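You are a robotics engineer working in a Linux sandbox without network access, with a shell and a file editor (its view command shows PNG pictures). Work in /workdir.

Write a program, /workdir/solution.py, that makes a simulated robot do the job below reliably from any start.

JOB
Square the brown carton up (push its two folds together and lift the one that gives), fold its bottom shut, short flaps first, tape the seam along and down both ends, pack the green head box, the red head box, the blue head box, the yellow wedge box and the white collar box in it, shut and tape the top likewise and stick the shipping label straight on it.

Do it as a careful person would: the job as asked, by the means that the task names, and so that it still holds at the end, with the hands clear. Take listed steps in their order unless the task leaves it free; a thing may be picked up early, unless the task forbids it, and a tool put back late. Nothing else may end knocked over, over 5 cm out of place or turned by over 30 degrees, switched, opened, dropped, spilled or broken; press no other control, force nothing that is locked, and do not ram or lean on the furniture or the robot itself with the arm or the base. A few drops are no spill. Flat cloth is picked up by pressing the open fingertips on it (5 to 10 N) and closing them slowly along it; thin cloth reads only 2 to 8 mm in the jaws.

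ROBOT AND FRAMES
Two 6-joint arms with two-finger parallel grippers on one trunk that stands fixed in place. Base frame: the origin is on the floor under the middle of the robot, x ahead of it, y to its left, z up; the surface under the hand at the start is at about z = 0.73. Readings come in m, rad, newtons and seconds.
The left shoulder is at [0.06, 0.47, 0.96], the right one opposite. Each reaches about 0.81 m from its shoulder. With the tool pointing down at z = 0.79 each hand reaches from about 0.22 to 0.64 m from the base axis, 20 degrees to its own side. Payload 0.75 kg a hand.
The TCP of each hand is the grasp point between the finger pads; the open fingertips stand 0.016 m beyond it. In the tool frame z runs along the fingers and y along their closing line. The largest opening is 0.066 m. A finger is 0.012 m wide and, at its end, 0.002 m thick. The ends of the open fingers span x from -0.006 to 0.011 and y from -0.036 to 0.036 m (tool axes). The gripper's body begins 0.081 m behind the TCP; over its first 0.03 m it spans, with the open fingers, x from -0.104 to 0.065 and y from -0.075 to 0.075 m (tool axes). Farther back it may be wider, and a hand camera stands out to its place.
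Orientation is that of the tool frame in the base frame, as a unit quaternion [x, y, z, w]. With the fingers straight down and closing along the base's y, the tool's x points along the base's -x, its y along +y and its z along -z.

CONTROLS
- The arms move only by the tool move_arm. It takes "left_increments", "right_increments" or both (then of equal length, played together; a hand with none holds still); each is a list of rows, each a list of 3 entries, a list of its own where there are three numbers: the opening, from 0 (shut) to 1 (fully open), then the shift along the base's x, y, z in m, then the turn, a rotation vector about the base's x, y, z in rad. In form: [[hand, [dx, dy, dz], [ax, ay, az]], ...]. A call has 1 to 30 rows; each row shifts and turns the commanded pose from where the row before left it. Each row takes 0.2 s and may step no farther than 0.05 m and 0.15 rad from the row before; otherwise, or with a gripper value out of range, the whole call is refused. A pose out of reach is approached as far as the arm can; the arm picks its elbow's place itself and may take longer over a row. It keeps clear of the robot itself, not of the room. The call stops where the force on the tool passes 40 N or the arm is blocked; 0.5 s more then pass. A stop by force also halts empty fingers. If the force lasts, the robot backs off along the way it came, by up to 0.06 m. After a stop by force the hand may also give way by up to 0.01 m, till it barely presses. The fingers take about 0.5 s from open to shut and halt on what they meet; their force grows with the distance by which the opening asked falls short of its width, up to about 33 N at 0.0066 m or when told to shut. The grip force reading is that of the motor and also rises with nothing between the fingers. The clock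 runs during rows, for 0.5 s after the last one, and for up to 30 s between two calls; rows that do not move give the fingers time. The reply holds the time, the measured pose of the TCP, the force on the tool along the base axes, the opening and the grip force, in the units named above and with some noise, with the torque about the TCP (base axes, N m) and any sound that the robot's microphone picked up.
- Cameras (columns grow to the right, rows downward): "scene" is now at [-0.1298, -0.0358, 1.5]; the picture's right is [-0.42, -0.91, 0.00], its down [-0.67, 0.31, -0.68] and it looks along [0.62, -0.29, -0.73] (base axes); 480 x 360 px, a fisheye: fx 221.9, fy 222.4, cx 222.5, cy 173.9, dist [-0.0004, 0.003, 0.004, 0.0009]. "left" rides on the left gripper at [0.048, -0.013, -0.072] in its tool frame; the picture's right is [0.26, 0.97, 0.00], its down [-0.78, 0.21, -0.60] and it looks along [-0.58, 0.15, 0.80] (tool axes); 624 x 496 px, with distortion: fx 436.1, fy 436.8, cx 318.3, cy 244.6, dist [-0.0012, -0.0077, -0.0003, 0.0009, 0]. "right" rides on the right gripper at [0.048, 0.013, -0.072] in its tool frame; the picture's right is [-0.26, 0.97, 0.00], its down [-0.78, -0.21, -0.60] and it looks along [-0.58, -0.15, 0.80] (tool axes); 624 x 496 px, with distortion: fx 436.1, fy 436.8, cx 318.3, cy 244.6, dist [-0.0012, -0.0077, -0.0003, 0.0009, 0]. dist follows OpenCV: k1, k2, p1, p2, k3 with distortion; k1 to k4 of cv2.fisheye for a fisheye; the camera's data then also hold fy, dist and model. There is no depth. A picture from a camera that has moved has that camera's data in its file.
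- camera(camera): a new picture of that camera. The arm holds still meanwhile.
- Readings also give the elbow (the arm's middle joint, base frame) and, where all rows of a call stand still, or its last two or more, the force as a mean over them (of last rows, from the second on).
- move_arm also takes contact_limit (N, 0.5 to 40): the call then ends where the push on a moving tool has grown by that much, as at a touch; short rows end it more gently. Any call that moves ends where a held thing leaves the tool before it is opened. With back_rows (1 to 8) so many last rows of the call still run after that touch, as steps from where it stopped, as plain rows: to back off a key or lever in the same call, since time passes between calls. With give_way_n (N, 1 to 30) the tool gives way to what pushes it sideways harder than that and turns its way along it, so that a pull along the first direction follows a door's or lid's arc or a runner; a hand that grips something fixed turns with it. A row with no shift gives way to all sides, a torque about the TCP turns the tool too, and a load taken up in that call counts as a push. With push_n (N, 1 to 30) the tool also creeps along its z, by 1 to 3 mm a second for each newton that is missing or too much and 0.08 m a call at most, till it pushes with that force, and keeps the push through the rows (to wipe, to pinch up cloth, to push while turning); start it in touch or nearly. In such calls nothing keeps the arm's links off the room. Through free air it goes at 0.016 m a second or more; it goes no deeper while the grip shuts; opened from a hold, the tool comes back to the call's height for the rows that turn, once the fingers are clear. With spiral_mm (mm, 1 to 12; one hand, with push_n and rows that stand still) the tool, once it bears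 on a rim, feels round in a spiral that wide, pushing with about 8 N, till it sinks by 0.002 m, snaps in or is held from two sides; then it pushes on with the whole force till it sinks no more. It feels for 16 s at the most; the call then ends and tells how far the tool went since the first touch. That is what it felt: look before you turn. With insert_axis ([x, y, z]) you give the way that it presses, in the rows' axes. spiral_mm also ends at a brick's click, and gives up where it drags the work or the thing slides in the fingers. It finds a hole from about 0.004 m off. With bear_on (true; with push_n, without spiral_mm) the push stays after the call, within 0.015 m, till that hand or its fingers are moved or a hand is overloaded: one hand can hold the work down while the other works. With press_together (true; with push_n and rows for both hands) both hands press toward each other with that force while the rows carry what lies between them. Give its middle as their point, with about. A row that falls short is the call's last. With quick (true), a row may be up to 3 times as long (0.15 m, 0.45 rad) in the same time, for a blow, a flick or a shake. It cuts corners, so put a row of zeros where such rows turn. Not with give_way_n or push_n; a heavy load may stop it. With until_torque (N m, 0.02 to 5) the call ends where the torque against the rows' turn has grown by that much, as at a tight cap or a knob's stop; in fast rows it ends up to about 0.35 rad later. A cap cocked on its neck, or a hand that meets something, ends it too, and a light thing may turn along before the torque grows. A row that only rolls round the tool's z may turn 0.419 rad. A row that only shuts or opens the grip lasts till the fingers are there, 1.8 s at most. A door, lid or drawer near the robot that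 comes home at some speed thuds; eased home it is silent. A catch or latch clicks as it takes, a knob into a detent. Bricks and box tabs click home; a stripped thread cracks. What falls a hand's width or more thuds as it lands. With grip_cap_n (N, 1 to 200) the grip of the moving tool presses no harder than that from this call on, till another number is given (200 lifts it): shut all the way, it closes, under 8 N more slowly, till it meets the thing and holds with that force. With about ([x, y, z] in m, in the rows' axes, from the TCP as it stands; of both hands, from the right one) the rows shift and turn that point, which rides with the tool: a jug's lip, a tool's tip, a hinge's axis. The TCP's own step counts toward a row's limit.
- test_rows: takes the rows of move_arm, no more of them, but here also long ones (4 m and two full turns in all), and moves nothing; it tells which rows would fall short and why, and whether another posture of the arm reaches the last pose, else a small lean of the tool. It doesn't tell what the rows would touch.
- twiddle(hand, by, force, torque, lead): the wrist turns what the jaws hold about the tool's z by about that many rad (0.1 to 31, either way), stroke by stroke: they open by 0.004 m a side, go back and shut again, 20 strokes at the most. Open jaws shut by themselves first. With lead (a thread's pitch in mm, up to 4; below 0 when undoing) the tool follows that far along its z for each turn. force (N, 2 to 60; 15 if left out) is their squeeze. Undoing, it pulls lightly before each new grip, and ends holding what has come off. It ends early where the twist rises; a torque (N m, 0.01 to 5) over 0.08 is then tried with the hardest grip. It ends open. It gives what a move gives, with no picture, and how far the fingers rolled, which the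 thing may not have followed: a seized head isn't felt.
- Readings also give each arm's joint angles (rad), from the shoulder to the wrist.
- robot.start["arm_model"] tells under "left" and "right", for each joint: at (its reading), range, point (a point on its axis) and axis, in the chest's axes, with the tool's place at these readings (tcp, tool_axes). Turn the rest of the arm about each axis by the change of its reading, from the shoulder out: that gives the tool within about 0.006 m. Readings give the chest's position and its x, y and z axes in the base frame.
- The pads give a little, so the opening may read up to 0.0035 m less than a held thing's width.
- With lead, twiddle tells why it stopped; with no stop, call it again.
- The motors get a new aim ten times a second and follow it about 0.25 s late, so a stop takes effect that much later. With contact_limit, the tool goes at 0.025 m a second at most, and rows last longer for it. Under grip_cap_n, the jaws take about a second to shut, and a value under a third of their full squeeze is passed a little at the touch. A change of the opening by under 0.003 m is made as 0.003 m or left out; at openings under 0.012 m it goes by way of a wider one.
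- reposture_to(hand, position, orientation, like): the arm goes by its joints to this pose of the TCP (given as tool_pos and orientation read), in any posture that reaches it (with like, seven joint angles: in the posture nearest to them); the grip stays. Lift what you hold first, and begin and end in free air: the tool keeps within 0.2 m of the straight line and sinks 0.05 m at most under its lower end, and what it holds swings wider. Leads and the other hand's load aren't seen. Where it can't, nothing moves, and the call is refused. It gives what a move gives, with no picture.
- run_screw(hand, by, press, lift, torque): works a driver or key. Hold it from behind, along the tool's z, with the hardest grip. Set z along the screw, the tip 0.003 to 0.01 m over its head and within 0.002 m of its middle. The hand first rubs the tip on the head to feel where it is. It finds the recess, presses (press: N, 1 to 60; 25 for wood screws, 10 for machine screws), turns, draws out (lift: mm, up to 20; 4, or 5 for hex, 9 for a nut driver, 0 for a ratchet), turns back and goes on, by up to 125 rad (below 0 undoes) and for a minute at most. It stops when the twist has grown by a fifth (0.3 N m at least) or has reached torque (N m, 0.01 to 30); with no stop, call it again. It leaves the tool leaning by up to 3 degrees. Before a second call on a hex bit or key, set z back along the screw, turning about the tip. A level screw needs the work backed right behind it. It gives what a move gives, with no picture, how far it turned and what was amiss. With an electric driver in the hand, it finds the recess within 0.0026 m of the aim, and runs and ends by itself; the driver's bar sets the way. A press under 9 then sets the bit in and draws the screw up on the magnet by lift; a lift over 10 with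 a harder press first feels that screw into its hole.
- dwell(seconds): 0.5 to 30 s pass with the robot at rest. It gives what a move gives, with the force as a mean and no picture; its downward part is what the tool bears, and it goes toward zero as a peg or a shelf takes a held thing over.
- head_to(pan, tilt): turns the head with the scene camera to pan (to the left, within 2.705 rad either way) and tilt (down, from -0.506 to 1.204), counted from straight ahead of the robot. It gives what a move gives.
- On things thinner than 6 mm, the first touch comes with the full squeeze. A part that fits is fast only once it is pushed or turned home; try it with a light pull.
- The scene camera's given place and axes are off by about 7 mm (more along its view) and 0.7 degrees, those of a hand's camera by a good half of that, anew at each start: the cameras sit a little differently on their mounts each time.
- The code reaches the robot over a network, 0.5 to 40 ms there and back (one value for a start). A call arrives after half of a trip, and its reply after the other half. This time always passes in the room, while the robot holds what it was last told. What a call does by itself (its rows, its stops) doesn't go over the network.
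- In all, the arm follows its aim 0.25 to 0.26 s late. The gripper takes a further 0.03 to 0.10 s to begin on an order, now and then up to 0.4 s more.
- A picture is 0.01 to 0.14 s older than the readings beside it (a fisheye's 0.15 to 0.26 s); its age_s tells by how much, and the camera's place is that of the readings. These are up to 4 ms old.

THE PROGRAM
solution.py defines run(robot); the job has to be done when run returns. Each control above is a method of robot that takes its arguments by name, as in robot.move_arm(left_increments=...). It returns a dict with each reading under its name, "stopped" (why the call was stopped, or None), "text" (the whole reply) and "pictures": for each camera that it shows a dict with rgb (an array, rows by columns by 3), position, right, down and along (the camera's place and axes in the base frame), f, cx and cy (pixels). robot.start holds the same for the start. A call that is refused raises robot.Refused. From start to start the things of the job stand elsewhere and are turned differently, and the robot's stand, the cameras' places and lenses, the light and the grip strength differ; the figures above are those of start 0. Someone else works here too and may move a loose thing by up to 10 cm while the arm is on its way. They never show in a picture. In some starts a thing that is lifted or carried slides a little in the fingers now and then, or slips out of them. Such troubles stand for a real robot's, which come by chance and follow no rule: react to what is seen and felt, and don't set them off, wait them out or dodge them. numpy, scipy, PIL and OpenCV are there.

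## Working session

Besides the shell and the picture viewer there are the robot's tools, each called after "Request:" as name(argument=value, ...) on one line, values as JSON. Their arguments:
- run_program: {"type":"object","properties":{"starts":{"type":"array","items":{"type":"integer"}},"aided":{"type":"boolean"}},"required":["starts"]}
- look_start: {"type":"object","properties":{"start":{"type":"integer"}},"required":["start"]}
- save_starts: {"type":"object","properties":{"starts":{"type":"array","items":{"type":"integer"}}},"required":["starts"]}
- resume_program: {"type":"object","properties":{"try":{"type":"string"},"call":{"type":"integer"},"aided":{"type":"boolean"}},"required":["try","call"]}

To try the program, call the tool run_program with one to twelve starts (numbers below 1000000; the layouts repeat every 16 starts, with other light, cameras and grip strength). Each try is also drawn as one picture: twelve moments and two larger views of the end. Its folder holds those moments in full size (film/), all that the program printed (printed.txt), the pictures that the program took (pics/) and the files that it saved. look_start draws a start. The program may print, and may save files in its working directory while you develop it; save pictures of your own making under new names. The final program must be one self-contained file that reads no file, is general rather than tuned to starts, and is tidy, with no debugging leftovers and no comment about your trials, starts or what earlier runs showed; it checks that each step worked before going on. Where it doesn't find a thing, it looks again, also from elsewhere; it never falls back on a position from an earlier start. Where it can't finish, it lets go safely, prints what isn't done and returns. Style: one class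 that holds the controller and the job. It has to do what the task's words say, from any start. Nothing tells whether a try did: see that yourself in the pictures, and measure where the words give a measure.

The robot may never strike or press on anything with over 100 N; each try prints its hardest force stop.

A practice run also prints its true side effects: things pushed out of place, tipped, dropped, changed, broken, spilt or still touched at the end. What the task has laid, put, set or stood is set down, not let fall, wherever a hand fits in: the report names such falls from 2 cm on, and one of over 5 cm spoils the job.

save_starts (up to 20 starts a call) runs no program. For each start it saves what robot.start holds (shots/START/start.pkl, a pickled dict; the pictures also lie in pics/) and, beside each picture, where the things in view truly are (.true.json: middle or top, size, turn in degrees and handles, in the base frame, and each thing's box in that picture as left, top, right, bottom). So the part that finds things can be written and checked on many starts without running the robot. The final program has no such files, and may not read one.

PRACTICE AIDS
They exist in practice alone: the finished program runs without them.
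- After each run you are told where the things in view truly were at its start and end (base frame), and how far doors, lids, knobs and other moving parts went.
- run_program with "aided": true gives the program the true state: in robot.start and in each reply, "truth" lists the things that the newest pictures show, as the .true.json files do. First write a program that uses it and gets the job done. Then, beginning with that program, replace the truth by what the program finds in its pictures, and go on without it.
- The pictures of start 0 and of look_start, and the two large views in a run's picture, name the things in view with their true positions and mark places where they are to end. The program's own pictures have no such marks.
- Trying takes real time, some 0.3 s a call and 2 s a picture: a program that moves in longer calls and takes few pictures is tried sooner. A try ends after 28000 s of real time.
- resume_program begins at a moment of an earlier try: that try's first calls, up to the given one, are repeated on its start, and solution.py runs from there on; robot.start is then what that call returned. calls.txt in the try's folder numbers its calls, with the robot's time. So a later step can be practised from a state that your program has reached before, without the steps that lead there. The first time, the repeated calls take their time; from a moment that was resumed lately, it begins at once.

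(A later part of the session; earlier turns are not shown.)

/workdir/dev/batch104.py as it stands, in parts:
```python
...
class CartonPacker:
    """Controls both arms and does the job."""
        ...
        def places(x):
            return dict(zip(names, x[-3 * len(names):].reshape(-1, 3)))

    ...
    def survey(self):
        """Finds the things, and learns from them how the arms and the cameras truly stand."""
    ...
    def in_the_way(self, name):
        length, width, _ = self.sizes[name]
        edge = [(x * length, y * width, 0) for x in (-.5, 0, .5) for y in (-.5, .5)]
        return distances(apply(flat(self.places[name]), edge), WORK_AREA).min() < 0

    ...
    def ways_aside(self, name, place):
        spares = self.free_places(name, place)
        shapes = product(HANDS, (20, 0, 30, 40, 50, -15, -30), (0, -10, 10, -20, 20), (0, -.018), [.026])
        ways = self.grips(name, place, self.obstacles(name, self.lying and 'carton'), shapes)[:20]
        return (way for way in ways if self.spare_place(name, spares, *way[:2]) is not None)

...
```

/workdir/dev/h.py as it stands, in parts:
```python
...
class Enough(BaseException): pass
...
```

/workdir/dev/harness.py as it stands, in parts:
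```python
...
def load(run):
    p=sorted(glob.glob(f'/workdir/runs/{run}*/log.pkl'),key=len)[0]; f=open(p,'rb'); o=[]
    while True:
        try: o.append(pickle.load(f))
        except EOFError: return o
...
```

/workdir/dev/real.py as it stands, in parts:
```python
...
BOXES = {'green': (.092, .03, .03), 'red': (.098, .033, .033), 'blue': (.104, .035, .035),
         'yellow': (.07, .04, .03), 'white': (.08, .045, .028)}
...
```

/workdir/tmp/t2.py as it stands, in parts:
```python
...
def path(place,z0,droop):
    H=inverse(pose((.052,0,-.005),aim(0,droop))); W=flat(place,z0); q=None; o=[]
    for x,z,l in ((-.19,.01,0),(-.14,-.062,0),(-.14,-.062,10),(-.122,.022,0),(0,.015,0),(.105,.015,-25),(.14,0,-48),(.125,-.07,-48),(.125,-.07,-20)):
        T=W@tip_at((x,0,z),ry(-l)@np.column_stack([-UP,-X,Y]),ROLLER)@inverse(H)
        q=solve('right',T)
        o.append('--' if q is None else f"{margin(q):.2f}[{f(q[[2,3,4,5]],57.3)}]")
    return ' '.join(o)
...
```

```bash
cd /workdir && sed -n 1,40p dev/harness.py | cut -c1-200; cat runs/104_start114/pics/039_scene.json; sed -n 110,289p src/30_vis.py | cut -c1-170
```

```text
import pickle, os, time, glob, json, numpy as np
np.set_printoptions(precision=4,suppress=True,linewidth=160)
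class Rec:
    """wraps the robot: logs every call with the job's state, for study and for resuming"""
    def __init__(s,robot,n0=0):
        s.r=robot; s.start=robot.start; s.Refused=robot.Refused; s.n=n0; s.job=None; s.truth=robot.start.get('truth'); s.f=open('log.pkl','wb'); s.t0=time.time()
    def __getattr__(s,name):
        fn=getattr(s.r,name)
        def call(**kw):
            r=fn(**kw); s.n+=1
            if 'truth' in r: s.truth=r['truth']
            pickle.dump((s.n,name,kw,r),s.f); s.f.flush()
            if r.get('stopped'): print(f'   [{s.n}] stopped:',r['stopped'])
            for l in r['text'].split('\n'):
                if ('sound' in l or 'short' in l or 'heard' in l or 'note' in l) and name!='test_rows': print(f'   [{s.n}]',l.replace('out of reach, approached as far as the arm can','SHORT').replace(
            return r
        return call
    def mark(s,job,name=''):
        d={k:v for k,v in job.__dict__.items() if k not in('robot',)}
        pickle.dump(d,open(f'state_{s.n}.pkl','wb')); print(f'== mark {name} call {s.n} t={job.now.get("time_s")} real={time.time()-s.t0:.0f}')
    def T(s): return {t['name']:t for t in s.truth or []}
    def carton(s):
        T=s.T(); o=[]
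        if 'brown carton' in T:
            t=T['brown carton']; o.append('fw('+' '.join(f'{x*1000:.0f}' for x in t['centre'])+f") y{t['yaw']:.0f} t{t['tilt']}")
        elif 'brown carton inside' in T: t=T['brown carton inside']; o.append(f"in{t['top']} yaw{t['yaw']}")
        for n,t in sorted(T.items()):
            if n.startswith('brown carton') and 'now' in t and abs(t['now'])>=1.5 and 'right wall' not in n and 'back wall' not in n: o.append(''.join(w[0] for w in n.split()[2:4])+f":{t['now']:.0f}")
        return ' '.join(o)
def restore(job,run,n):
    p=glob.glob(f'/workdir/runs/{run}*/state_{n}.pkl')[0]
    job.__dict__.update(pickle.load(open(p,'rb'))); job.robot.n=n
def load(run):
    p=sorted(glob.glob(f'/workdir/runs/{run}*/log.pkl'),key=len)[0]; f=open(p,'rb'); o=[]
    while True:
        try: o.append(pickle.load(f))
        except EOFError: return o
def cal0(J):
    J.off['right']=np.radians([.5,-.4,.3,-1.7,-.2,-3.8]); J.off['left']=np.radians([0,-.1,.2,-.1,-.2,-.2])
    J.mount['right']=np.r_[.0005,.0027,.005,np.radians([-.49,.1,-.1])]; J.mount['left']=np.r_[.0023,-.001,-.0063,np.radians([-.66,-.07,-.17])]
{"position": [-0.1364, -0.0299, 1.4823], "right": [-0.3905, -0.9206, 0.0], "down": [-0.7739, 0.3283, -0.5415], "along": [0.4985, -0.2115, -0.8407], "f": 221.9, "cx": 222.5, "cy": 173.9, "fy": 222.4, "dist": [-0.0004, 0.003, 0.004, 0.0009], "model": "fisheye", "age_s": 0.177}def hidden(view, parts, rim=0):
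    """The view with the pixels that show these parts, and a rim round them, to be ignored."""
    mask = cv2.dilate(paint(view, contours(view, view['pose'], parts, .06)), disc(rim))
    return {**view, 'blind': np.maximum(view['blind'], mask)}


def cover(view, layers):
    """How many pixels of the layers have their colour, how many can be seen, and how many of it lie just outside."""
    inside = seen = outside = 0.
    for colour, parts in layers:
        mask = paint(view, contours(view, view['pose'], parts, .06))
        x, y, w, h = cv2.boundingRect(mask)
        window = np.s_[max(y - 8, 0):y + h + 8, max(x - 8, 0):x + w + 8]
        mask, clear = mask[window], 1 - view['blind'][window]
        found = view['colours'][colour][window] * clear
        inside += (found * mask).sum()
        seen += (clear * mask).sum()
        outside += (found * (cv2.dilate(mask, disc(6)) - mask)).sum()
    return inside, seen, outside


def match(view, layers):
    """The layers' agreement with the view, from 0 to 1."""
    inside, seen, outside = cover(view, layers)
    return inside / (seen + outside + 30)


def worth(views, layers):
    """A score that is highest for the layers that cover most of their colour and least else."""
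    return sum(2.3 * inside - seen for inside, seen, _ in (cover(view, layers) for view in views))


def search(views, model, start, spans, rounds=4):
    """Scans one parameter after the other for the layers that are worth most."""
    x = np.array(start, float)
    for scale in .55 ** np.arange(rounds):
        for step in np.diag(spans)[np.nonzero(spans)]:
            x = max((x + step * scale * k / 3 for k in (0, 1, -1, 2, -2, 3, -3)), key=lambda x: worth(views, model(x)))
    return x


def find_edges(view, camera, layers, reach):
    """Where the layers' outlines are seen: two corners, the share between them, the pixel and the normal."""
    found, first = [(np.zeros(0, int), np.zeros(0, int), np.zeros(0), np.zeros((0, 2)), np.zeros((0, 2)))], 0
    along = np.arange(-reach - 4., reach + 5.)
    for colour, parts in layers:
        outlines = contours(view, camera, parts, .006)
        first, base = first + sum(map(len, parts)), first
        if not outlines:
            continue
        mask = paint(view, outlines).astype(np.float32)
        pixel, a, b, share = (np.concatenate(column) for column in zip(*outlines))
        run = np.vstack([np.roll(polygon, -1, 0) - polygon for polygon, *_ in outlines])
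        pixel, normal = pixel + run / 2, run[:, ::-1] * [1, -1] / (np.linalg.norm(run, axis=1)[:, None] + 1e-9)
        keep = np.nonzero((sample(mask, pixel - 3 * normal) > .9) & (sample(mask, pixel + 3 * normal) < .1))[0]
        line = pixel[keep, None] + normal[keep, None] * along[:, None]
        level, clear = sample(view['colours'][colour], line), sample(1 - view['blind'], line) > .9
        windows = [np.lib.stride_tricks.sliding_window_view(v, 9, axis=1) for v in (level, clear)]
        drop = windows[0] @ np.array([1, 1, 1, 1, 0, -1, -1, -1, -1]) / 4 * windows[1].all(2)
        best = (drop * (1 - .3 * np.abs(along[4:-4]) / reach)).argmax(1)
        sure = drop[np.arange(len(keep)), best] > .45
        keep, best = keep[sure], best[sure]
        line = pixel[keep, None] + normal[keep, None] * (along[best + 4, None] + np.arange(-3, 4))[..., None]
        rgb = np.dstack([sample(view['rgb'][..., c], line) for c in range(3)])
        contrast = rgb[:, :1] - rgb[:, -1:]
        filled = np.clip(((rgb - rgb[:, -1:]) * contrast).sum(2) / ((contrast ** 2).sum(2) + 1), 0, 1).sum(1)
        found.append((a[keep] + base, b[keep] + base, share[keep],
                      line[:, 3] + normal[keep] * (filled - 3.5)[:, None], normal[keep]))
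    return [np.concatenate(column) for column in zip(*found)]


def fit(views, model, start, spread, reaches=(12, 7, 4, 3), cameras=None):
    """Fits the outlines of model(x) to the edges in the views; cameras(x) gives their poses if these are sought too.

    Returns the parameters, their uncertainty and the number of edge points that agree in each view.
    """
    def poses(x):
        return cameras(x) if cameras else [view['pose'] for view in views]

    def misses(x):
        corners = np.vstack([part for _, parts in model(x) for part in parts])
        return [((project(view, camera, corners[a] + share[:, None] * (corners[b] - corners[a])) - pixel) * normal).sum(1)
                for view, camera, (a, b, share, pixel, normal) in zip(views, poses(x), edges)]

    x, spread = np.array(start, float), np.array(spread, float)
    for reach in reaches:
        edges = [find_edges(view, camera, model(x), reach) for view, camera in zip(views, poses(x))]
        miss = np.concatenate(misses(x))
        slope = np.column_stack([(np.concatenate(misses(x + step * 1e-3)) - miss) * 1e3 for step in np.diag(spread)])
        scale, step = max(reach / 3, 1.), np.zeros(len(x))
        for _ in range(6):
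            weight = 1 / (1 + ((miss + slope @ step) / scale) ** 2) ** 2 / (2 * scale) ** 2
            certainty = slope.T @ (slope * weight[:, None]) + np.eye(len(x))
            step = -np.linalg.solve(certainty, slope.T @ (weight * miss) + (x - start) / spread)
        x += step * spread
    return x, np.sqrt(np.diag(np.linalg.inv(certainty))) * spread, [int((np.abs(m) < 1.5).sum()) for m in misses(x)]


def blobs(view, colour, height, inner, outer, count):
    """Places on the table where a disc is most of that colour and a ring round it least."""
    grid = table_grid(.004, height)
    pixels = project(view, view['pose'], grid.reshape(-1, 3))
    top = sample(view['colours'][colour] * (1 - view['blind']), pixels).reshape(grid.shape[:2])
    radius = np.hypot(*np.mgrid[-outer - .016:outer + .018:.004, -outer - .016:outer + .018:.004])
    core, ring = radius < inner, np.abs(radius - outer - .008) < .008
    score = cv2.filter2D(top, -1, core / core.sum() - ring / ring.sum())
    for _ in range(count):
        best = np.unravel_index(score.argmax(), score.shape)
        if score[best] < .2:
            return
        yield grid[best][:2]
        score[np.linalg.norm(grid - grid[best], axis=2) < outer] = 0


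def camera_pose(view, offsets, mount):
    frame = view['read']
    if 'joints' in view:
        frame = forward(view['camera'], view['joints'] + offsets) @ frame
    return nudged(frame, mount)


def require(condition, failure):
    if not condition:
        raise RuntimeError(failure)


PLINTH = slab((.27, 1.3, .1), (.04, 0, .78))
BODY = [region((-1, -.6, 0), (.175, .6, .83)), region((-1, -.2, 0), (-.03, .2, 1.7))]
BODY_ROOM = .012  # the robot refuses to be sent closer to its own body
LEAFLET = bounds(pose((.63, -.42, TABLE), ry(17)), [slab((.2, .58, .28), (.1, 0, .14))])
FURNITURE = [*BODY, LEAFLET, region((-1, -2, 0), (2, -.83, 2))]  # with the wall
GUN_HEAD = slab((.07, .07, .058), (.213, -.015, 0))
# How the gun can come to rest, by what it lies on.
STANCES = {'plate': pose(UP * GUN_HEIGHT), 'face': pose(UP * .021, ry(-4) @ rx(180)),
           'roll': pose(UP * .033, ry(-20.4) @ rx(-90)), 'roller': pose(UP * .019, ry(-6.7) @ rx(90))}
# By what a thing is first told: a colour, its height, the radii of a disc within it and of one round it, the
# disc's middle in the thing's axes, and the headings to try.
SIGNS = {'carton': ('brown', .008, .11, .22, (-.075, 0), range(45, 136, 9)),
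         'gun': ('red', .055, .03, .042, ROLL[:2], range(-180, 180, 10)),
         'label': ('paper', FEEDER[2], .03, .07, (0, 0), range(-80, 81, 10)),
         **{name: (name, .016, .02, .06, (0, 0), range(0, 180, 12)) for name in BOXES}}
TITLES = {'carton': 'carton', 'gun': 'tape gun', 'label': 'label', **{name: name + ' box' for name in BOXES}}

# Where the work is done.
HEAD = {'pan': -.4, 'tilt': 1.}
PARKED = {'left': pose((.3, .55, 1.05), aim(0)), 'right': pose((.22, -.7, 1.05), aim(-50))}
SURVEY = {'right': ((.37, -.2), [(-30, 15, 60), (60, 45, -150), (90, 45, 120), (-60, 45, -150), (-180, 30, 90)]),
          'left': ((.38, .03), [(-180, 15, -60), (-120, 45, -120), (30, 45, 150), (-30, 30, -90), (-90, 45, 150)])}
LOOKOUTS = [('right', (.32, -.62)), ('left', (.45, .25)), ('left', (.42, 0)), ('right', (.47, -.25)), ('right', (.5, -.55))]
WORK_AREA = [region((.1, -.46, 0), (x, y, 1)) for x, y in ((.335, .19), (.385, .15), (.43, .115), (.475, .04))]
SQUARING, FOLDING = np.array([[.335, -.145, 92], [.33, -.075, 98]])
TAPING, PACKING = np.array([[.297, -.23, 103], [.297, -.075, 92]])
OPEN_CARTON = bounds(flat(PACKING), [slab((LENGTH, .28, .16), UP * .08)])
GUN_GRIP, GUN_SWING = pose((.054, 0, -.003), aim(0, 10)), 28
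GUN_HELD = inverse(pose((.049, 0, -.005), aim(0, 37.5)))  # swung in the fingers till it rests on the hand's camera
GUN_BALLS = np.array([[x, 0, 0, .016] for x in (-.055, -.03, 0, .03, .06)]
                     + [[*(ROLL + rz(a) @ (.03, 0, z)), .027] for a in range(0, 360, 60) for z in (-.008, .008)]
                     + [[.2, -.02, z, .022] for z in (-.015, .015)] + [[*ROLLER[:2], z, .014] for z in (-.018, 0, .018)])
GUN_REST = np.array([.33, -.65, 0])
# The way of the handle's end, along the lying gun and upward, as the gun is raised to hang and is laid down again.
RAISING = (-.052, .023), (-.045, .1), (-.03, .25), (.03, .288), (.11, .298), (.11, .325)
LOWERING = (.28, .325), (.28, .298), (.2, .296), (.13, .278), (.07, .245), (.02, .2), (-.02, .14), (-.052, .027)
# Where the left fingertips hold the carton down for the tape, and the directions from which they may do so.
ON_BOTH_FLAPS = .07, 0, [(180, 45), (180, 50), (180, 40)]
ON_FAR_FLAP = .09, -.05, [(136, 68, 0), (139, 65, 0), (142, 66, -15), (145, 62, -40)]
NUDGING = ('right', 28, 0), ('right', 22, 0), ('left', 50, 0), ('left', 50, 12), ('left', 48, 20)  # tilt and lean
DRAWING = (15, 15), (30, 20), (45, 45), (45, 25), (55, 30), (-20, -10)  # the tool's first and last tilt
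BRACING = (-3, 20, 45, 90), (0, 5.5, 6, 0)  # a flap's angle, and the force that then keeps the empty carton in place
PACKING_TILT = 20
GRIP_HEIGHTS = {'green': .022, 'red': .022, 'blue': .031, 'yellow': .022, 'white': .022}
# Where each box goes: how far to the left and from the seam, how it leans as it is let down, and how high it lies.
LANES = {'green': (.018, .052, 20, 0), 'red': (.018, -.0505, -20, 0), 'blue': (.018, 0, 0, 0),
         'yellow': (.025, .047, 17, .028), 'white': (.025, -.044, -15, .031)}
HAND_LANE = .01  # how far to the left the fingers go down
CONTENTS = slab((.14, .135, .07), (.018, 0, -.008))
PEELING = ((.045, .002), (0, -.002), (.002, .01), (.009, .025), (.021, .045), (.04, .065), (.05, .095))
LAYING = ((-.024, .1, 18), (-.022, .06, 18), (-.009, .035, 20), (-.001, .012, 24), (.06, .012, 25))
# The flat carton's corner as it opens, and the force on its folds.
PUSHES = ((2, 8), (2, 16), (2, 22), (2.5, 26), (3.5, 26), (6, 26), (10, 22), (15, 18), (22, 15), (32, 12), (45, 10),
          (50, 9), (65, 8), (85, 7))
```

```bash
cd /workdir && cat > tmp/rp.py <<'E'
"""replay: replies of an aided run with the pictures of an unaided one, then dry"""
import sys,json; sys.dont_write_bytecode=True; sys.path.insert(0,'/workdir/dev')
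import h; from h import *
import dr, faulthandler
faulthandler.enable(); faulthandler.dump_traceback_later(60,repeat=True)
aided,un=sys.argv[1:3]
os.makedirs('/tmp/dry',exist_ok=True); os.chdir('/tmp/dry')
L=load(aided)
pics=sorted(p for p in glob.glob(f'/workdir/runs/{un}/pics/*.png') if '/000_' not in p)
class P:
    Refused=Exception
    def __init__(s): s.start=pickle.load(open('/workdir/shots/0/start.pkl','rb')); s.cams=[i for i,e in enumerate(L) if e[1]=='camera']; s.k=0
    def nxt(s):
        i=s.cams[s.k]; return next(e[3] for e in L[:i][::-1] if e[1]!='camera')
    def move_arm(s,**kw): return s.nxt()
    reposture_to=head_to=move_arm
    def camera(s,camera):
        if s.k>=12: raise Enough()
        r=dict(L[s.cams[s.k]][3]); p=pics[s.k]; assert camera in p; s.k+=1
        pic=dict(r['pictures'][camera]); pic.update(json.load(open(p[:-3]+'json'))); pic['rgb']=cv2.imread(p)[...,::-1]
        r['pictures']={camera:pic}; return r
R=P(); J=CartonPacker(R); real.REP=real.MARK=real.TRACE=lambda *a:0
t0=time.time(); J.survey(); print('survey',time.time()-t0,J.places,J.table_edge)
pickle.dump({k:v for k,v in J.__dict__.items() if k!='robot' and not callable(v)},open(f'/tmp/dry/{un}.pkl','wb'))
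for name in sorted(BOXES, key=lambda name: -J.places[name][1]):
    if J.in_the_way(name):
        t0=time.time(); print(name,next(J.ways_aside(name,J.places[name]),[None])[0],time.time()-t0)
E
timeout 280 python3 tmp/rp.py 105_start114 104_start114 2>&1 | cut -c1-260 | tail -40
```

```text
#edge 0.375
survey 7.893471956253052 {'carton': array([ 0.362, -0.19 , 75.027]), 'green': array([  0.275,  -0.01 , 172.471]), 'red': array([ 0.247,  0.105, 72.788]), 'blue': array([ 0.422,  0.244, 42.759]), 'yellow': array([ 0.348,  0.138, 25.072]), 'white': array([  0.39
yellow left 0.19298601150512695
red left 0.14297080039978027
white left 0.13025116920471191
green left 0.15082883834838867
```

```bash
cd /workdir && cat src/20_kin.py; free -g | head -2; nproc
```

```text
# Kinematics.

def chain(hand, q):
    """The tool's pose, and a point on each joint's axis with its direction."""
    s, d = -SIDE[hand], np.degrees(q)
    waist = rz(s * d[0])
    elbow = SHOULDER[hand] + waist @ ry(d[1] + math.degrees(ELBOW_BEND))[:, 2] * UPPER_ARM
    forearm = waist @ ry(d[1] + d[2])
    wrist = elbow + forearm[:, 2] * FOREARM
    palm = forearm @ rz(s * d[3]) @ ry(d[4])
    points = np.array([SHOULDER[hand], SHOULDER[hand], elbow, elbow, wrist, wrist])
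    axes = np.array([s * UP, waist[:, 1], waist[:, 1], s * forearm[:, 2], palm[:, 1], s * palm[:, 2]])
    return pose(wrist + palm[:, 2] * TOOL, palm @ rz(s * d[5])), points, axes


def forward(hand, q):
    return chain(hand, q)[0]


def solve(hand, frame, near=None, bend=1):
    """Joint angles for a tool pose, or None: those nearest to near, else those with the wrist bent that way."""
    s, wrist = -SIDE[hand], frame[:3, 3] - frame[:3, 2] * TOOL - SHOULDER[hand]
    reach = np.linalg.norm(wrist)
    if not .05 < reach < UPPER_ARM + FOREARM - 1e-4:
        return None
    waist, pitch = math.atan2(wrist[1], wrist[0]), math.acos(wrist[2] / reach)
    upper = pitch - math.acos((UPPER_ARM ** 2 + reach ** 2 - FOREARM ** 2) / (2 * UPPER_ARM * reach))
    fore = pitch + math.acos((FOREARM ** 2 + reach ** 2 - UPPER_ARM ** 2) / (2 * FOREARM * reach))
    m = (rz(math.degrees(waist)) @ ry(math.degrees(fore))).T @ frame[:3, :3]
    found = []
    for b in (bend,) if near is None else (1, -1):
        q = np.array([s * waist, upper - ELBOW_BEND, fore - upper + ELBOW_BEND,
                      s * math.atan2(b * m[1, 2], b * m[0, 2]), b * math.acos(np.clip(m[2, 2], -1, 1)),
                      s * math.atan2(b * m[2, 1], -b * m[2, 0])])
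        if near is None:
            return q
        q[[3, 5]] += 2 * np.pi * np.round((near - q)[[3, 5]] / (2 * np.pi))
        found.append(q)
    return min(found, key=lambda q: np.abs(q - near).sum())


def margin(q):
    """How far the joints are from their limits and the elbow from being straight."""
    return -1. if q is None else min(np.min(q - LIMITS[:, 0]), np.min(LIMITS[:, 1] - q), q[2] - .55)


def gravity(hand, q):
    """The torque of the arm's own weight on each joint."""
    tool, points, axes = chain(hand, q)
    shoulder, elbow, wrist = points[::2]
    masses = ((.8, shoulder + .7 * (elbow - shoulder), 2), (.7, (elbow + wrist) / 2, 3),
              (1., wrist + .085 * tool[:3, 2] - .008 * tool[:3, 0], 6))
    torque = np.zeros(6)
    for mass, middle, joints in masses:
        arm = middle - points[:joints]
        torque[:joints] += 9.81 * mass * (arm[:, 0] * axes[:joints, 1] - arm[:, 1] * axes[:joints, 0])
    return torque


def hand_balls(opening):
    finger = FINGER_BALLS + [0, opening / 2, 0, 0]
    return np.vstack([finger, finger * [1, -1, 1, 1], PALM_BALLS])


def arm_balls(hand, q, balls):
    """Middles and radii of balls that cover the arm, with the given ones at its tool."""
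    tool, points, _ = chain(hand, q)
    shoulder, elbow, wrist = points[::2]
    shares = np.arange(6)[:, None] / 6
    middles = [apply(tool, balls[:, :3]), elbow + shares * (wrist - elbow), shoulder + shares[4:] * (elbow - shoulder)]
    return np.vstack(middles), np.r_[balls[:, 3], .055, .045, .04, .04, .04, .04, .05, .05]


def distances(points, boxes):
    """The signed distance from each point to the nearest of the boxes."""
    frames, halves = np.array([frame for frame, _ in boxes]), np.array([half for _, half in boxes])
    excess = np.abs((points - frames[:, None, :3, 3]) @ frames[:, :3, :3]) - halves[:, None]
    return (np.linalg.norm(np.maximum(excess, 0), axis=2) + np.minimum(excess.max(2), 0)).min(0)


def clearance(hand, q, opening, boxes):
    points, radii = arm_balls(hand, q, hand_balls(opening))
    return (distances(points, boxes) - radii).min()


def plan(start, goal, gap, room):
    """Joint-space waypoints whose gap to the surroundings is room, and near the ends as wide as they allow."""
    ends = ((start, gap(start)), (goal, gap(goal)))
    random = np.random.default_rng(0)

    def apart(a, b):
        return np.linalg.norm((a - b) * STRIDE, axis=-1)

    def free(a, b):
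        steps = np.linspace(a, b, int(apart(a, b) / .03) + 2)[1:]
        return all(gap(q) >= min(room, *(g - .002 + .08 * apart(q, end) for end, g in ends)) for q in steps)

    if free(start, goal):
        return [start, goal]
    trees = ([[start]], [[goal]])
    for attempt in range(2000):
        q = start + (goal - start) * random.random() + random.normal(size=6) * (.25 + attempt * .001) / STRIDE ** .5
        q = np.clip(q, LIMITS[:, 0] + .1, LIMITS[:, 1] - .1)
        if abs(q[4]) < .3 or q[4] * start[4] < 0 and q[4] * goal[4] < 0 or margin(q) < 0:
            continue
        halves = []
        for tree in trees:
            branch = tree[apart(np.array([b[-1] for b in tree]), q).argmin()]
            short = branch[-1] + (q - branch[-1]) * min(1, .15 / apart(branch[-1], q))
            if free(branch[-1], q):
                tree.append(branch + [q])
                halves.append(tree[-1])
            elif abs(short[4]) > .15 and free(branch[-1], short):
                tree.append(branch + [short])
        if len(halves) == 2:
            break
    else:
        return None
    way = halves[0] + halves[1][-2::-1]
    for _ in range(25):
        (i, u), (j, v) = (divmod(share, 1) for share in np.sort(random.random(2)) * (len(way) - 1))
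        i, j = int(i), int(j)
        a, b = way[i] + u * (way[i + 1] - way[i]), way[j] + v * (way[j + 1] - way[j])
        if i < j and min(abs(a[4]), abs(b[4])) > .15 and free(a, b):
            way = way[:i + 1] + [a, b] + way[j + 1:]
    kept = [0]
    while kept[-1] < len(way) - 1:
        i = kept[-1]
        kept.append(next((j for j in range(len(way) - 1, i + 1, -1) if free(way[i], way[j])), i + 1))
    return [way[i] for i in kept]
               total        used        free      shared  buff/cache   available
Mem:               3           0           3           0           0           3
2
```

View /workdir/runs/104_start118/film.png

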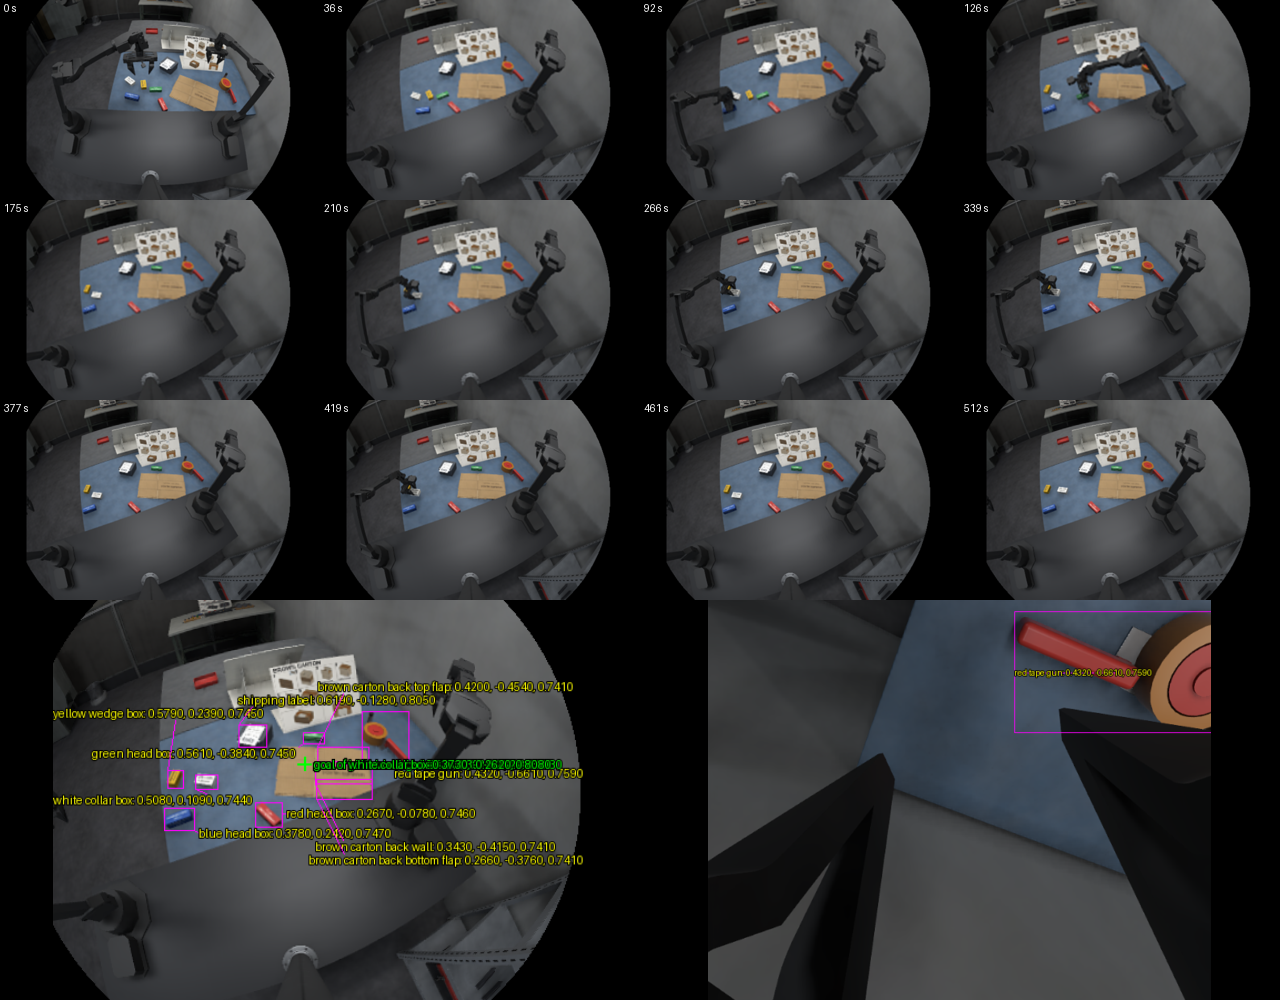

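```bash
cd /workdir && grep -n "colours'\]\|\['rgb'\]\|'blind'" src/*.py | cut -c1-170; ls runs/104_start118/pics/*.png | xargs -n1 basename | tr '\n' ' '; cat tmp/up.py
```

```text
src/30_vis.py:30:    r, g, b = np.log(cv2.GaussianBlur(view['rgb'], (0, 0), .8) + 4).transpose(2, 0, 1)
src/30_vis.py:104:    mask = np.zeros(view['rgb'].shape[:2], np.uint8)
src/30_vis.py:113:    return {**view, 'blind': np.maximum(view['blind'], mask)}
src/30_vis.py:123:        mask, clear = mask[window], 1 - view['blind'][window]
src/30_vis.py:124:        found = view['colours'][colour][window] * clear
src/30_vis.py:166:        level, clear = sample(view['colours'][colour], line), sample(1 - view['blind'], line) > .9
src/30_vis.py:173:        rgb = np.dstack([sample(view['rgb'][..., c], line) for c in range(3)])
src/30_vis.py:212:    top = sample(view['colours'][colour] * (1 - view['blind']), pixels).reshape(grid.shape[:2])
src/50_see.py:8:                'rgb': cv2.resize(picture['rgb'].astype(np.float32), None, fx=zoom, fy=zoom),
src/50_see.py:24:        view['colours'] = colour_maps(view, self.mats[camera])
src/50_see.py:25:        blind = np.zeros(view['rgb'].shape[:2], np.uint8)
src/50_see.py:32:        dark, plain = (np.uint8(view['colours'][name] > .5) for name in ('dark', 'plain'))
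src/50_see.py:38:        view['blind'] = blind.astype(np.float32)
000_left.png 000_right.png 000_scene.png 007_scene.png 010_right.png 012_right.png 015_right.png 018_right.png 020_right.png 024_left.png 027_left.png 029_left.png 032_left.png 034_left.png 037_scene.png 041_left.png 050_scene.png 060_left.png 068_scene.png 079_right.png 087_scene.png 098_left.png 105_scene.png 113_scene.png 115_left.png 123_scene.png 131_scene.png 133_left.png 141_scene.png 148_scene.png 150_left.png 159_scene.png 167_scene.png 169_scene.png 171_left.png 179_scene.png 186_scene.png 188_left.png 194_scene.png 202_scene.png 204_left.png 211_scene.png 219_scene.png 221_left.png 228_scene.png 236_scene.png 238_scene.png 240_left.png 246_scene.png 253_scene.png 255_left.png 262_scene.png 270_scene.png 272_left.png 281_scene.png 289_scene.png 291_left.png 300_scene.png 308_scene.png 310_scene.png 312_left.png 323_scene.png 325_left.png 327_left.png """up.py cols scale RUN n1,n2.. : montage from a run's pics folder"""
import sys,glob,cv2,numpy as np
cols,sc=int(sys.argv[1]),float(sys.argv[2]); o=[]
for run,ns in zip(sys.argv[3::2],sys.argv[4::2]):
  for n in ns.split(','):
    for p in sorted(glob.glob(f'/workdir/runs/{run}/pics/{int(n):03d}_*.png')):
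        im=cv2.imread(p); scene='scene' in p
        im=im[40:200,130:345] if scene else im[::-1,::-1]
        im=cv2.resize(im,(int(624*sc),int(480*sc)),interpolation=cv2.INTER_CUBIC if scene else cv2.INTER_AREA); im=np.clip(im*min(2.2,max(1,235/np.percentile(im,99))),0,255).astype(np.uint8)
        cv2.putText(im,f'{run[9:]}:{n}',(3,14),0,.5,(0,255,255)); o.append(im)
o+=[o[0]*0]*(-len(o)%cols); cv2.imwrite('/workdir/tmp/a.png',np.vstack([np.hstack(o[i:i+cols]) for i in range(0,len(o),cols)]))
```

View /workdir/runs/104_start116/film.png

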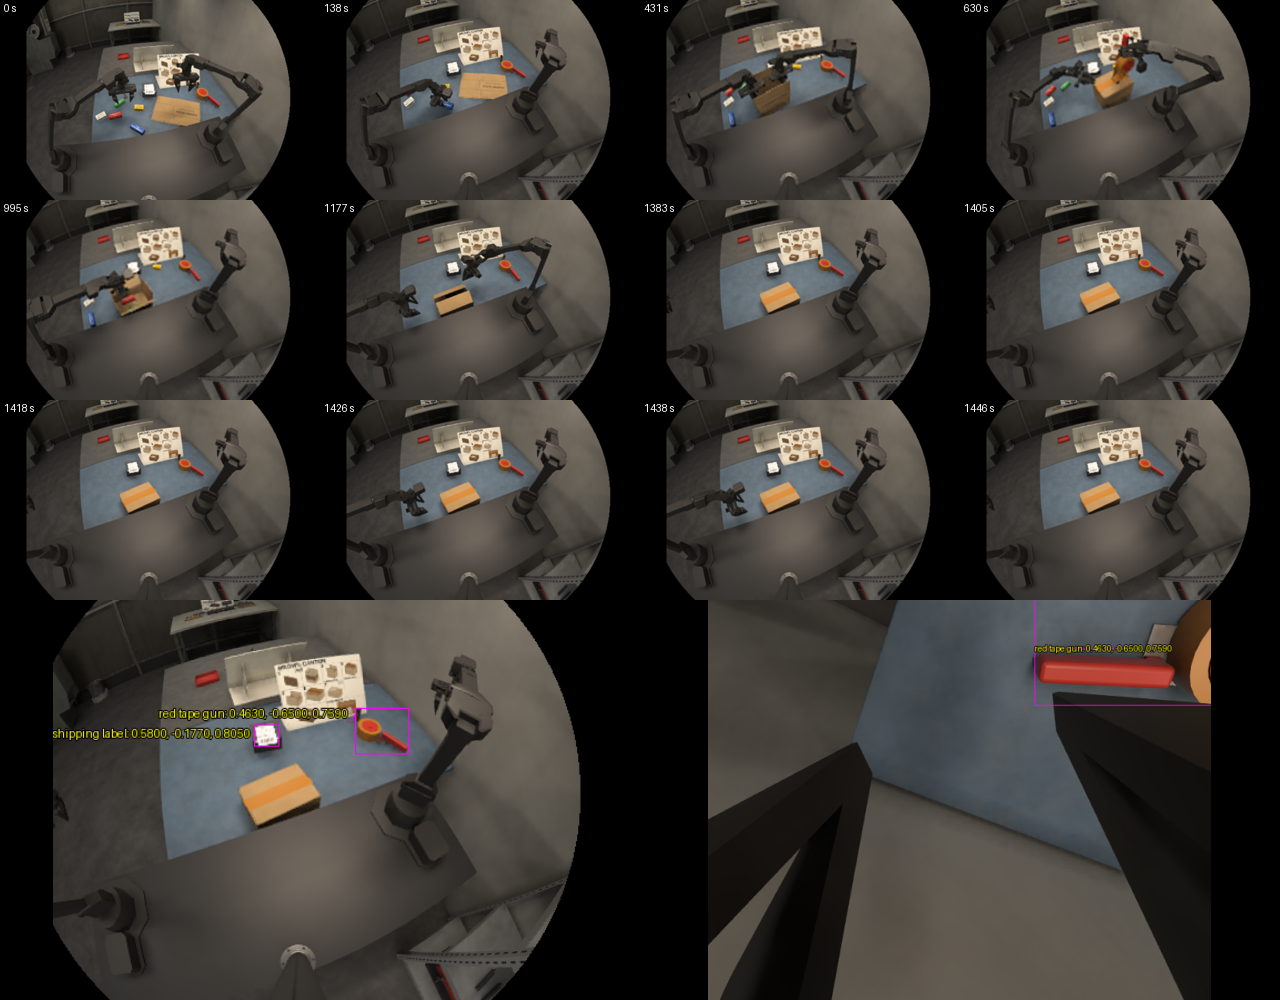

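```bash
cd /workdir && sed -n '/def carry/,$p' src/70_square.py | cut -c1-170; grep -n "def " src/70_square.py src/75_flaps.py | cut -c1-120; sed -n '/def nudge/,/def splay/p' src/75_flaps.py | cut -c1-170 | head -90;  ls runs/104_start116/pics/*.png | xargs -n1 basename | tail -42 | tr '\n' ' '
```

```text
src/70_square.py:5:    def dragging(hand, point, start, end):
src/70_square.py:15:    def drag(self, points, start, end):
src/70_square.py:27:    def pulls(self, start):
src/70_square.py:41:    def lay_out_carton(self):
src/70_square.py:61:    def backstop(self, tilt, out=0., lift=0.):
src/70_square.py:65:    def set_backstop(self, tilt):
src/70_square.py:74:    def push_folds(self):
src/70_square.py:78:        def finger(corner, lift, out=0.):
src/70_square.py:106:    def overbend(self):
src/70_square.py:111:        def fork(corner, lift=0., out=0.):
src/70_square.py:139:    def square(self):
src/75_flaps.py:4:    def carry(self, to, turn=0, roll=30, depth=.068):
src/75_flaps.py:15:        def finger(hand, frame, angle, out, yaw, twist):
src/75_flaps.py:19:        def squeeze(frame):
src/75_flaps.py:22:        def comfort(hand, yaw, twist, bend):
src/75_flaps.py:29:        def hands(frame, angle, out=0.):
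src/75_flaps.py:53:    def nudge(self, to):
src/75_flaps.py:65:        def behind(place, axes, out=0.):
src/75_flaps.py:68:        def reached(hand, axes):
src/75_flaps.py:87:    def swing(self, to):
src/75_flaps.py:93:        def beside(axes, out):
src/75_flaps.py:96:        def comfort(hand, axes):
src/75_flaps.py:117:    def short_flap(self, hand, angle):
src/75_flaps.py:125:    def long_flap(self, hand, angle):
src/75_flaps.py:135:    def inside_flap(self, hand, angle):
src/75_flaps.py:142:    def end_wall(self, hand, angle):
src/75_flaps.py:148:    def near_wall(self, _, angle):
src/75_flaps.py:152:    def reach_flaps(self, finger, angles, brace=None):
src/75_flaps.py:163:    def bend(self, finger, angles, brace=None, settle=True):
src/75_flaps.py:176:    def lift_off(self, *hands):
src/75_flaps.py:180:    def rest(self, seconds):
src/75_flaps.py:183:    def crease_short_flaps(self, *hands):
src/75_flaps.py:198:    def fold_short_flaps(self):
src/75_flaps.py:204:        def fold(hands, brace=None):
src/75_flaps.py:226:    def fold_long_flap(self, hand, brace=None):
src/75_flaps.py:241:    def shut_flaps(self):
src/75_flaps.py:261:    def splay(self):
    def nudge(self, to):
        """Pushes the upright carton to the right by its left end wall, as far toward a place as one hand can."""
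        place = self.places['carton']
        shift = to - place
        swerve = np.clip(wrap(bearing(shift) - (place[2] + to[2]) / 2, 180), -4, 4)
        track = [place]
        for share in np.linspace(0, 1, 11)[1:]:
            heading = place[2] + shift[2] * share + 6 * swerve * share * (1 - share)
            step = rz((heading + track[-1][2]) / 2)[:2, 0] * np.hypot(*shift[:2]) / 10
            track.append(np.r_[track[-1][:2] - step, heading])
        push = flat(to)[:3, 0] * -5

        def behind(place, axes, out=0.):
            return flat(place) @ tip_at((LENGTH / 2 + .008 + out, 0, .068 + out), axes)

        def reached(hand, axes):
            return list(takewhile(lambda place: self.ease(hand, [behind(place, axes, .018)], opening=JAW) > 0
                                  and self.ease(hand, [behind(place, axes)], opening=JAW, push=push) > 0, track))

        ways = [(hand, rx(lean) @ aim(180, tilt)) for hand, tilt, lean in NUDGING]
        hand, axes = max(ways, key=lambda way: len(reached(*way)))
        track = reached(hand, axes)
        print('#nudge', hand, axes[:, 2].round(2), len(track))
        require(len(track) > 1, 'the carton cannot be pushed')
        self.park(OTHER[hand])
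        self.grip[hand] = 1.
        self.go(hand, behind(place, axes, .018))
        self.settle(hand, within=.003, tries=2)
        self.glide({hand: [behind(place, axes) for place in track]}, speed=.05, push={hand: push})
        self.places['carton'] = track[-1]
        self.settle(hand, within=.004, tries=1)
        self.glide({hand: behind(track[-1], axes, .018)}, speed=.1)
        self.check_carton('the carton is not where it was pushed')

    def swing(self, to):
        """Pushes one end of the upright carton across, if it is well off the middle line of a place and within reach."""
        frame = flat(self.places['carton'])
        miss, end = max(((apply(inverse(frame) @ flat(to), X * end)[1], end) for end in (-.08, .08)), key=lambda m: abs(m[0]))
        side = -np.sign(miss)

        def beside(axes, out):
            return frame @ tip_at((end, side * (WIDTH / 2 + .006 + out), .07), axes)

        def comfort(hand, axes):
            return min(self.ease(hand, [beside(axes, .018)], self.obstacles()),
                       self.ease(hand, [beside(axes, -abs(miss))], self.obstacles('carton')))

        hand, axes = max(((hand, rx(-side * lean) @ aim(toward, tilt)) for hand in HANDS for lean in (4, 14, 25)
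                          for toward in (0, 180) for tilt in (10, 30, 45)), key=lambda way: comfort(*way))
        if abs(miss) < .02 or comfort(hand, axes) < 0:
            return
        print('#swing', hand, axes[:, 2].round(2), round(miss, 3), end, round(comfort(hand, axes), 2))
        self.park(OTHER[hand])
        self.grip[hand] = 0.
        self.go(hand, beside(axes, .018))
        self.settle(hand, within=.003, tries=2)
        self.glide({hand: beside(axes, -abs(miss))}, speed=.04, push={hand: frame[:3, 1] * -3 * side})
        self.glide({hand: shifted(beside(axes, .018 - abs(miss)), UP * .04)}, speed=.08)
        self.places['carton'] = self.places['carton'] + np.r_[frame[:2, 1] * miss / 2, np.degrees(miss / end) / 2]
        self.park(hand)
        self.check_carton('the carton is not where it was pushed')

    # The flaps. The left hand works on the left short flap and the near long one, the right hand on the others.

    def short_flap(self, hand, angle):
        """The pose of a fingertip on the outside of a short flap, and its force."""
        s, rim = SIDE[hand], self.rim()
        point = (s * (LENGTH / 2 + .002 - .03 * sin(angle) + .004 * cos(angle)), .022 if self.packed else .006,
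                 .03 * cos(angle) + .003 * sin(angle) - .004)
        force = rim[:3, :3] @ (-s * cos(angle), 0, -sin(angle)) * max(angle, 0) / 15
        return rim @ tip_at(point, aim(90 + 90 * s, np.interp(angle, (0, 90, 130), (35, 20, 0)), -90 * s)), force

    def long_flap(self, hand, angle):
        """The same for a long flap; while that is steep, its edge meets the side of the finger."""
        s, rim = SIDE[hand], self.rim()
        point = (-s * (np.interp(angle, (20, 50), (.035, 0)) if self.packed else .008),
                 s * (WIDTH / 2 - .045 * sin(angle) + .006 * cos(angle) + .00045 * max(0, 30 - angle)),
                 .045 * cos(angle) + .004 * sin(angle))
        force = rim[:3, :3] @ (0, -s * cos(angle), -sin(angle)) * np.interp(angle, (-15, 20, 80, 90), (0, 3.5, 7, 14))
        aside = np.interp(angle, (50, 85), (0, 18 if self.packed else 30))  # leaves the near flap room to swing
        return rim @ tip_at(point, aim(180 if hand == 'left' else aside, np.interp(angle, (-60, 10), (32, 45)))), force

    def inside_flap(self, hand, angle):
        """The same for a fingertip that bends a long flap outward by an angle."""
        s, rim = SIDE[hand], self.rim()
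        point = (0, s * (WIDTH / 2 + .002 + .047 * sin(angle) - .006 * cos(angle)), .047 * cos(angle) + .003 * sin(angle))
        force = rim[:3, :3] @ (0, s * cos(angle), -sin(angle)) * max(angle + 12, 0) / 12
        return rim @ tip_at(point, aim(90 + 90 * s, 32)), force

    def end_wall(self, hand, angle):
639_right.png 642_left.png 656_left.png 658_scene.png 677_scene.png 688_scene.png 704_scene.png 706_scene.png 707_left.png 713_scene.png 715_right.png 726_scene.png 727_left.png 768_scene.png 769_left.png 817_scene.png 818_scene.png 820_scene.png 822_scene.png 823_left.png 825_scene.png 827_scene.png 828_scene.png 830_scene.png 831_left.png 833_scene.png 835_scene.png 836_scene.png 838_scene.png 839_left.png 841_scene.png 843_scene.png 844_scene.png 846_scene.png 847_left.png 849_scene.png 851_scene.png 852_scene.png 854_scene.png 855_left.png 857_scene.png 859_scene.png 
```

```bash
cd /workdir && python3 tmp/up.py 4 .5 104_start116 658,677,688,704,706,713,726,768,817,818,822,823
```

```text
(no output)
```

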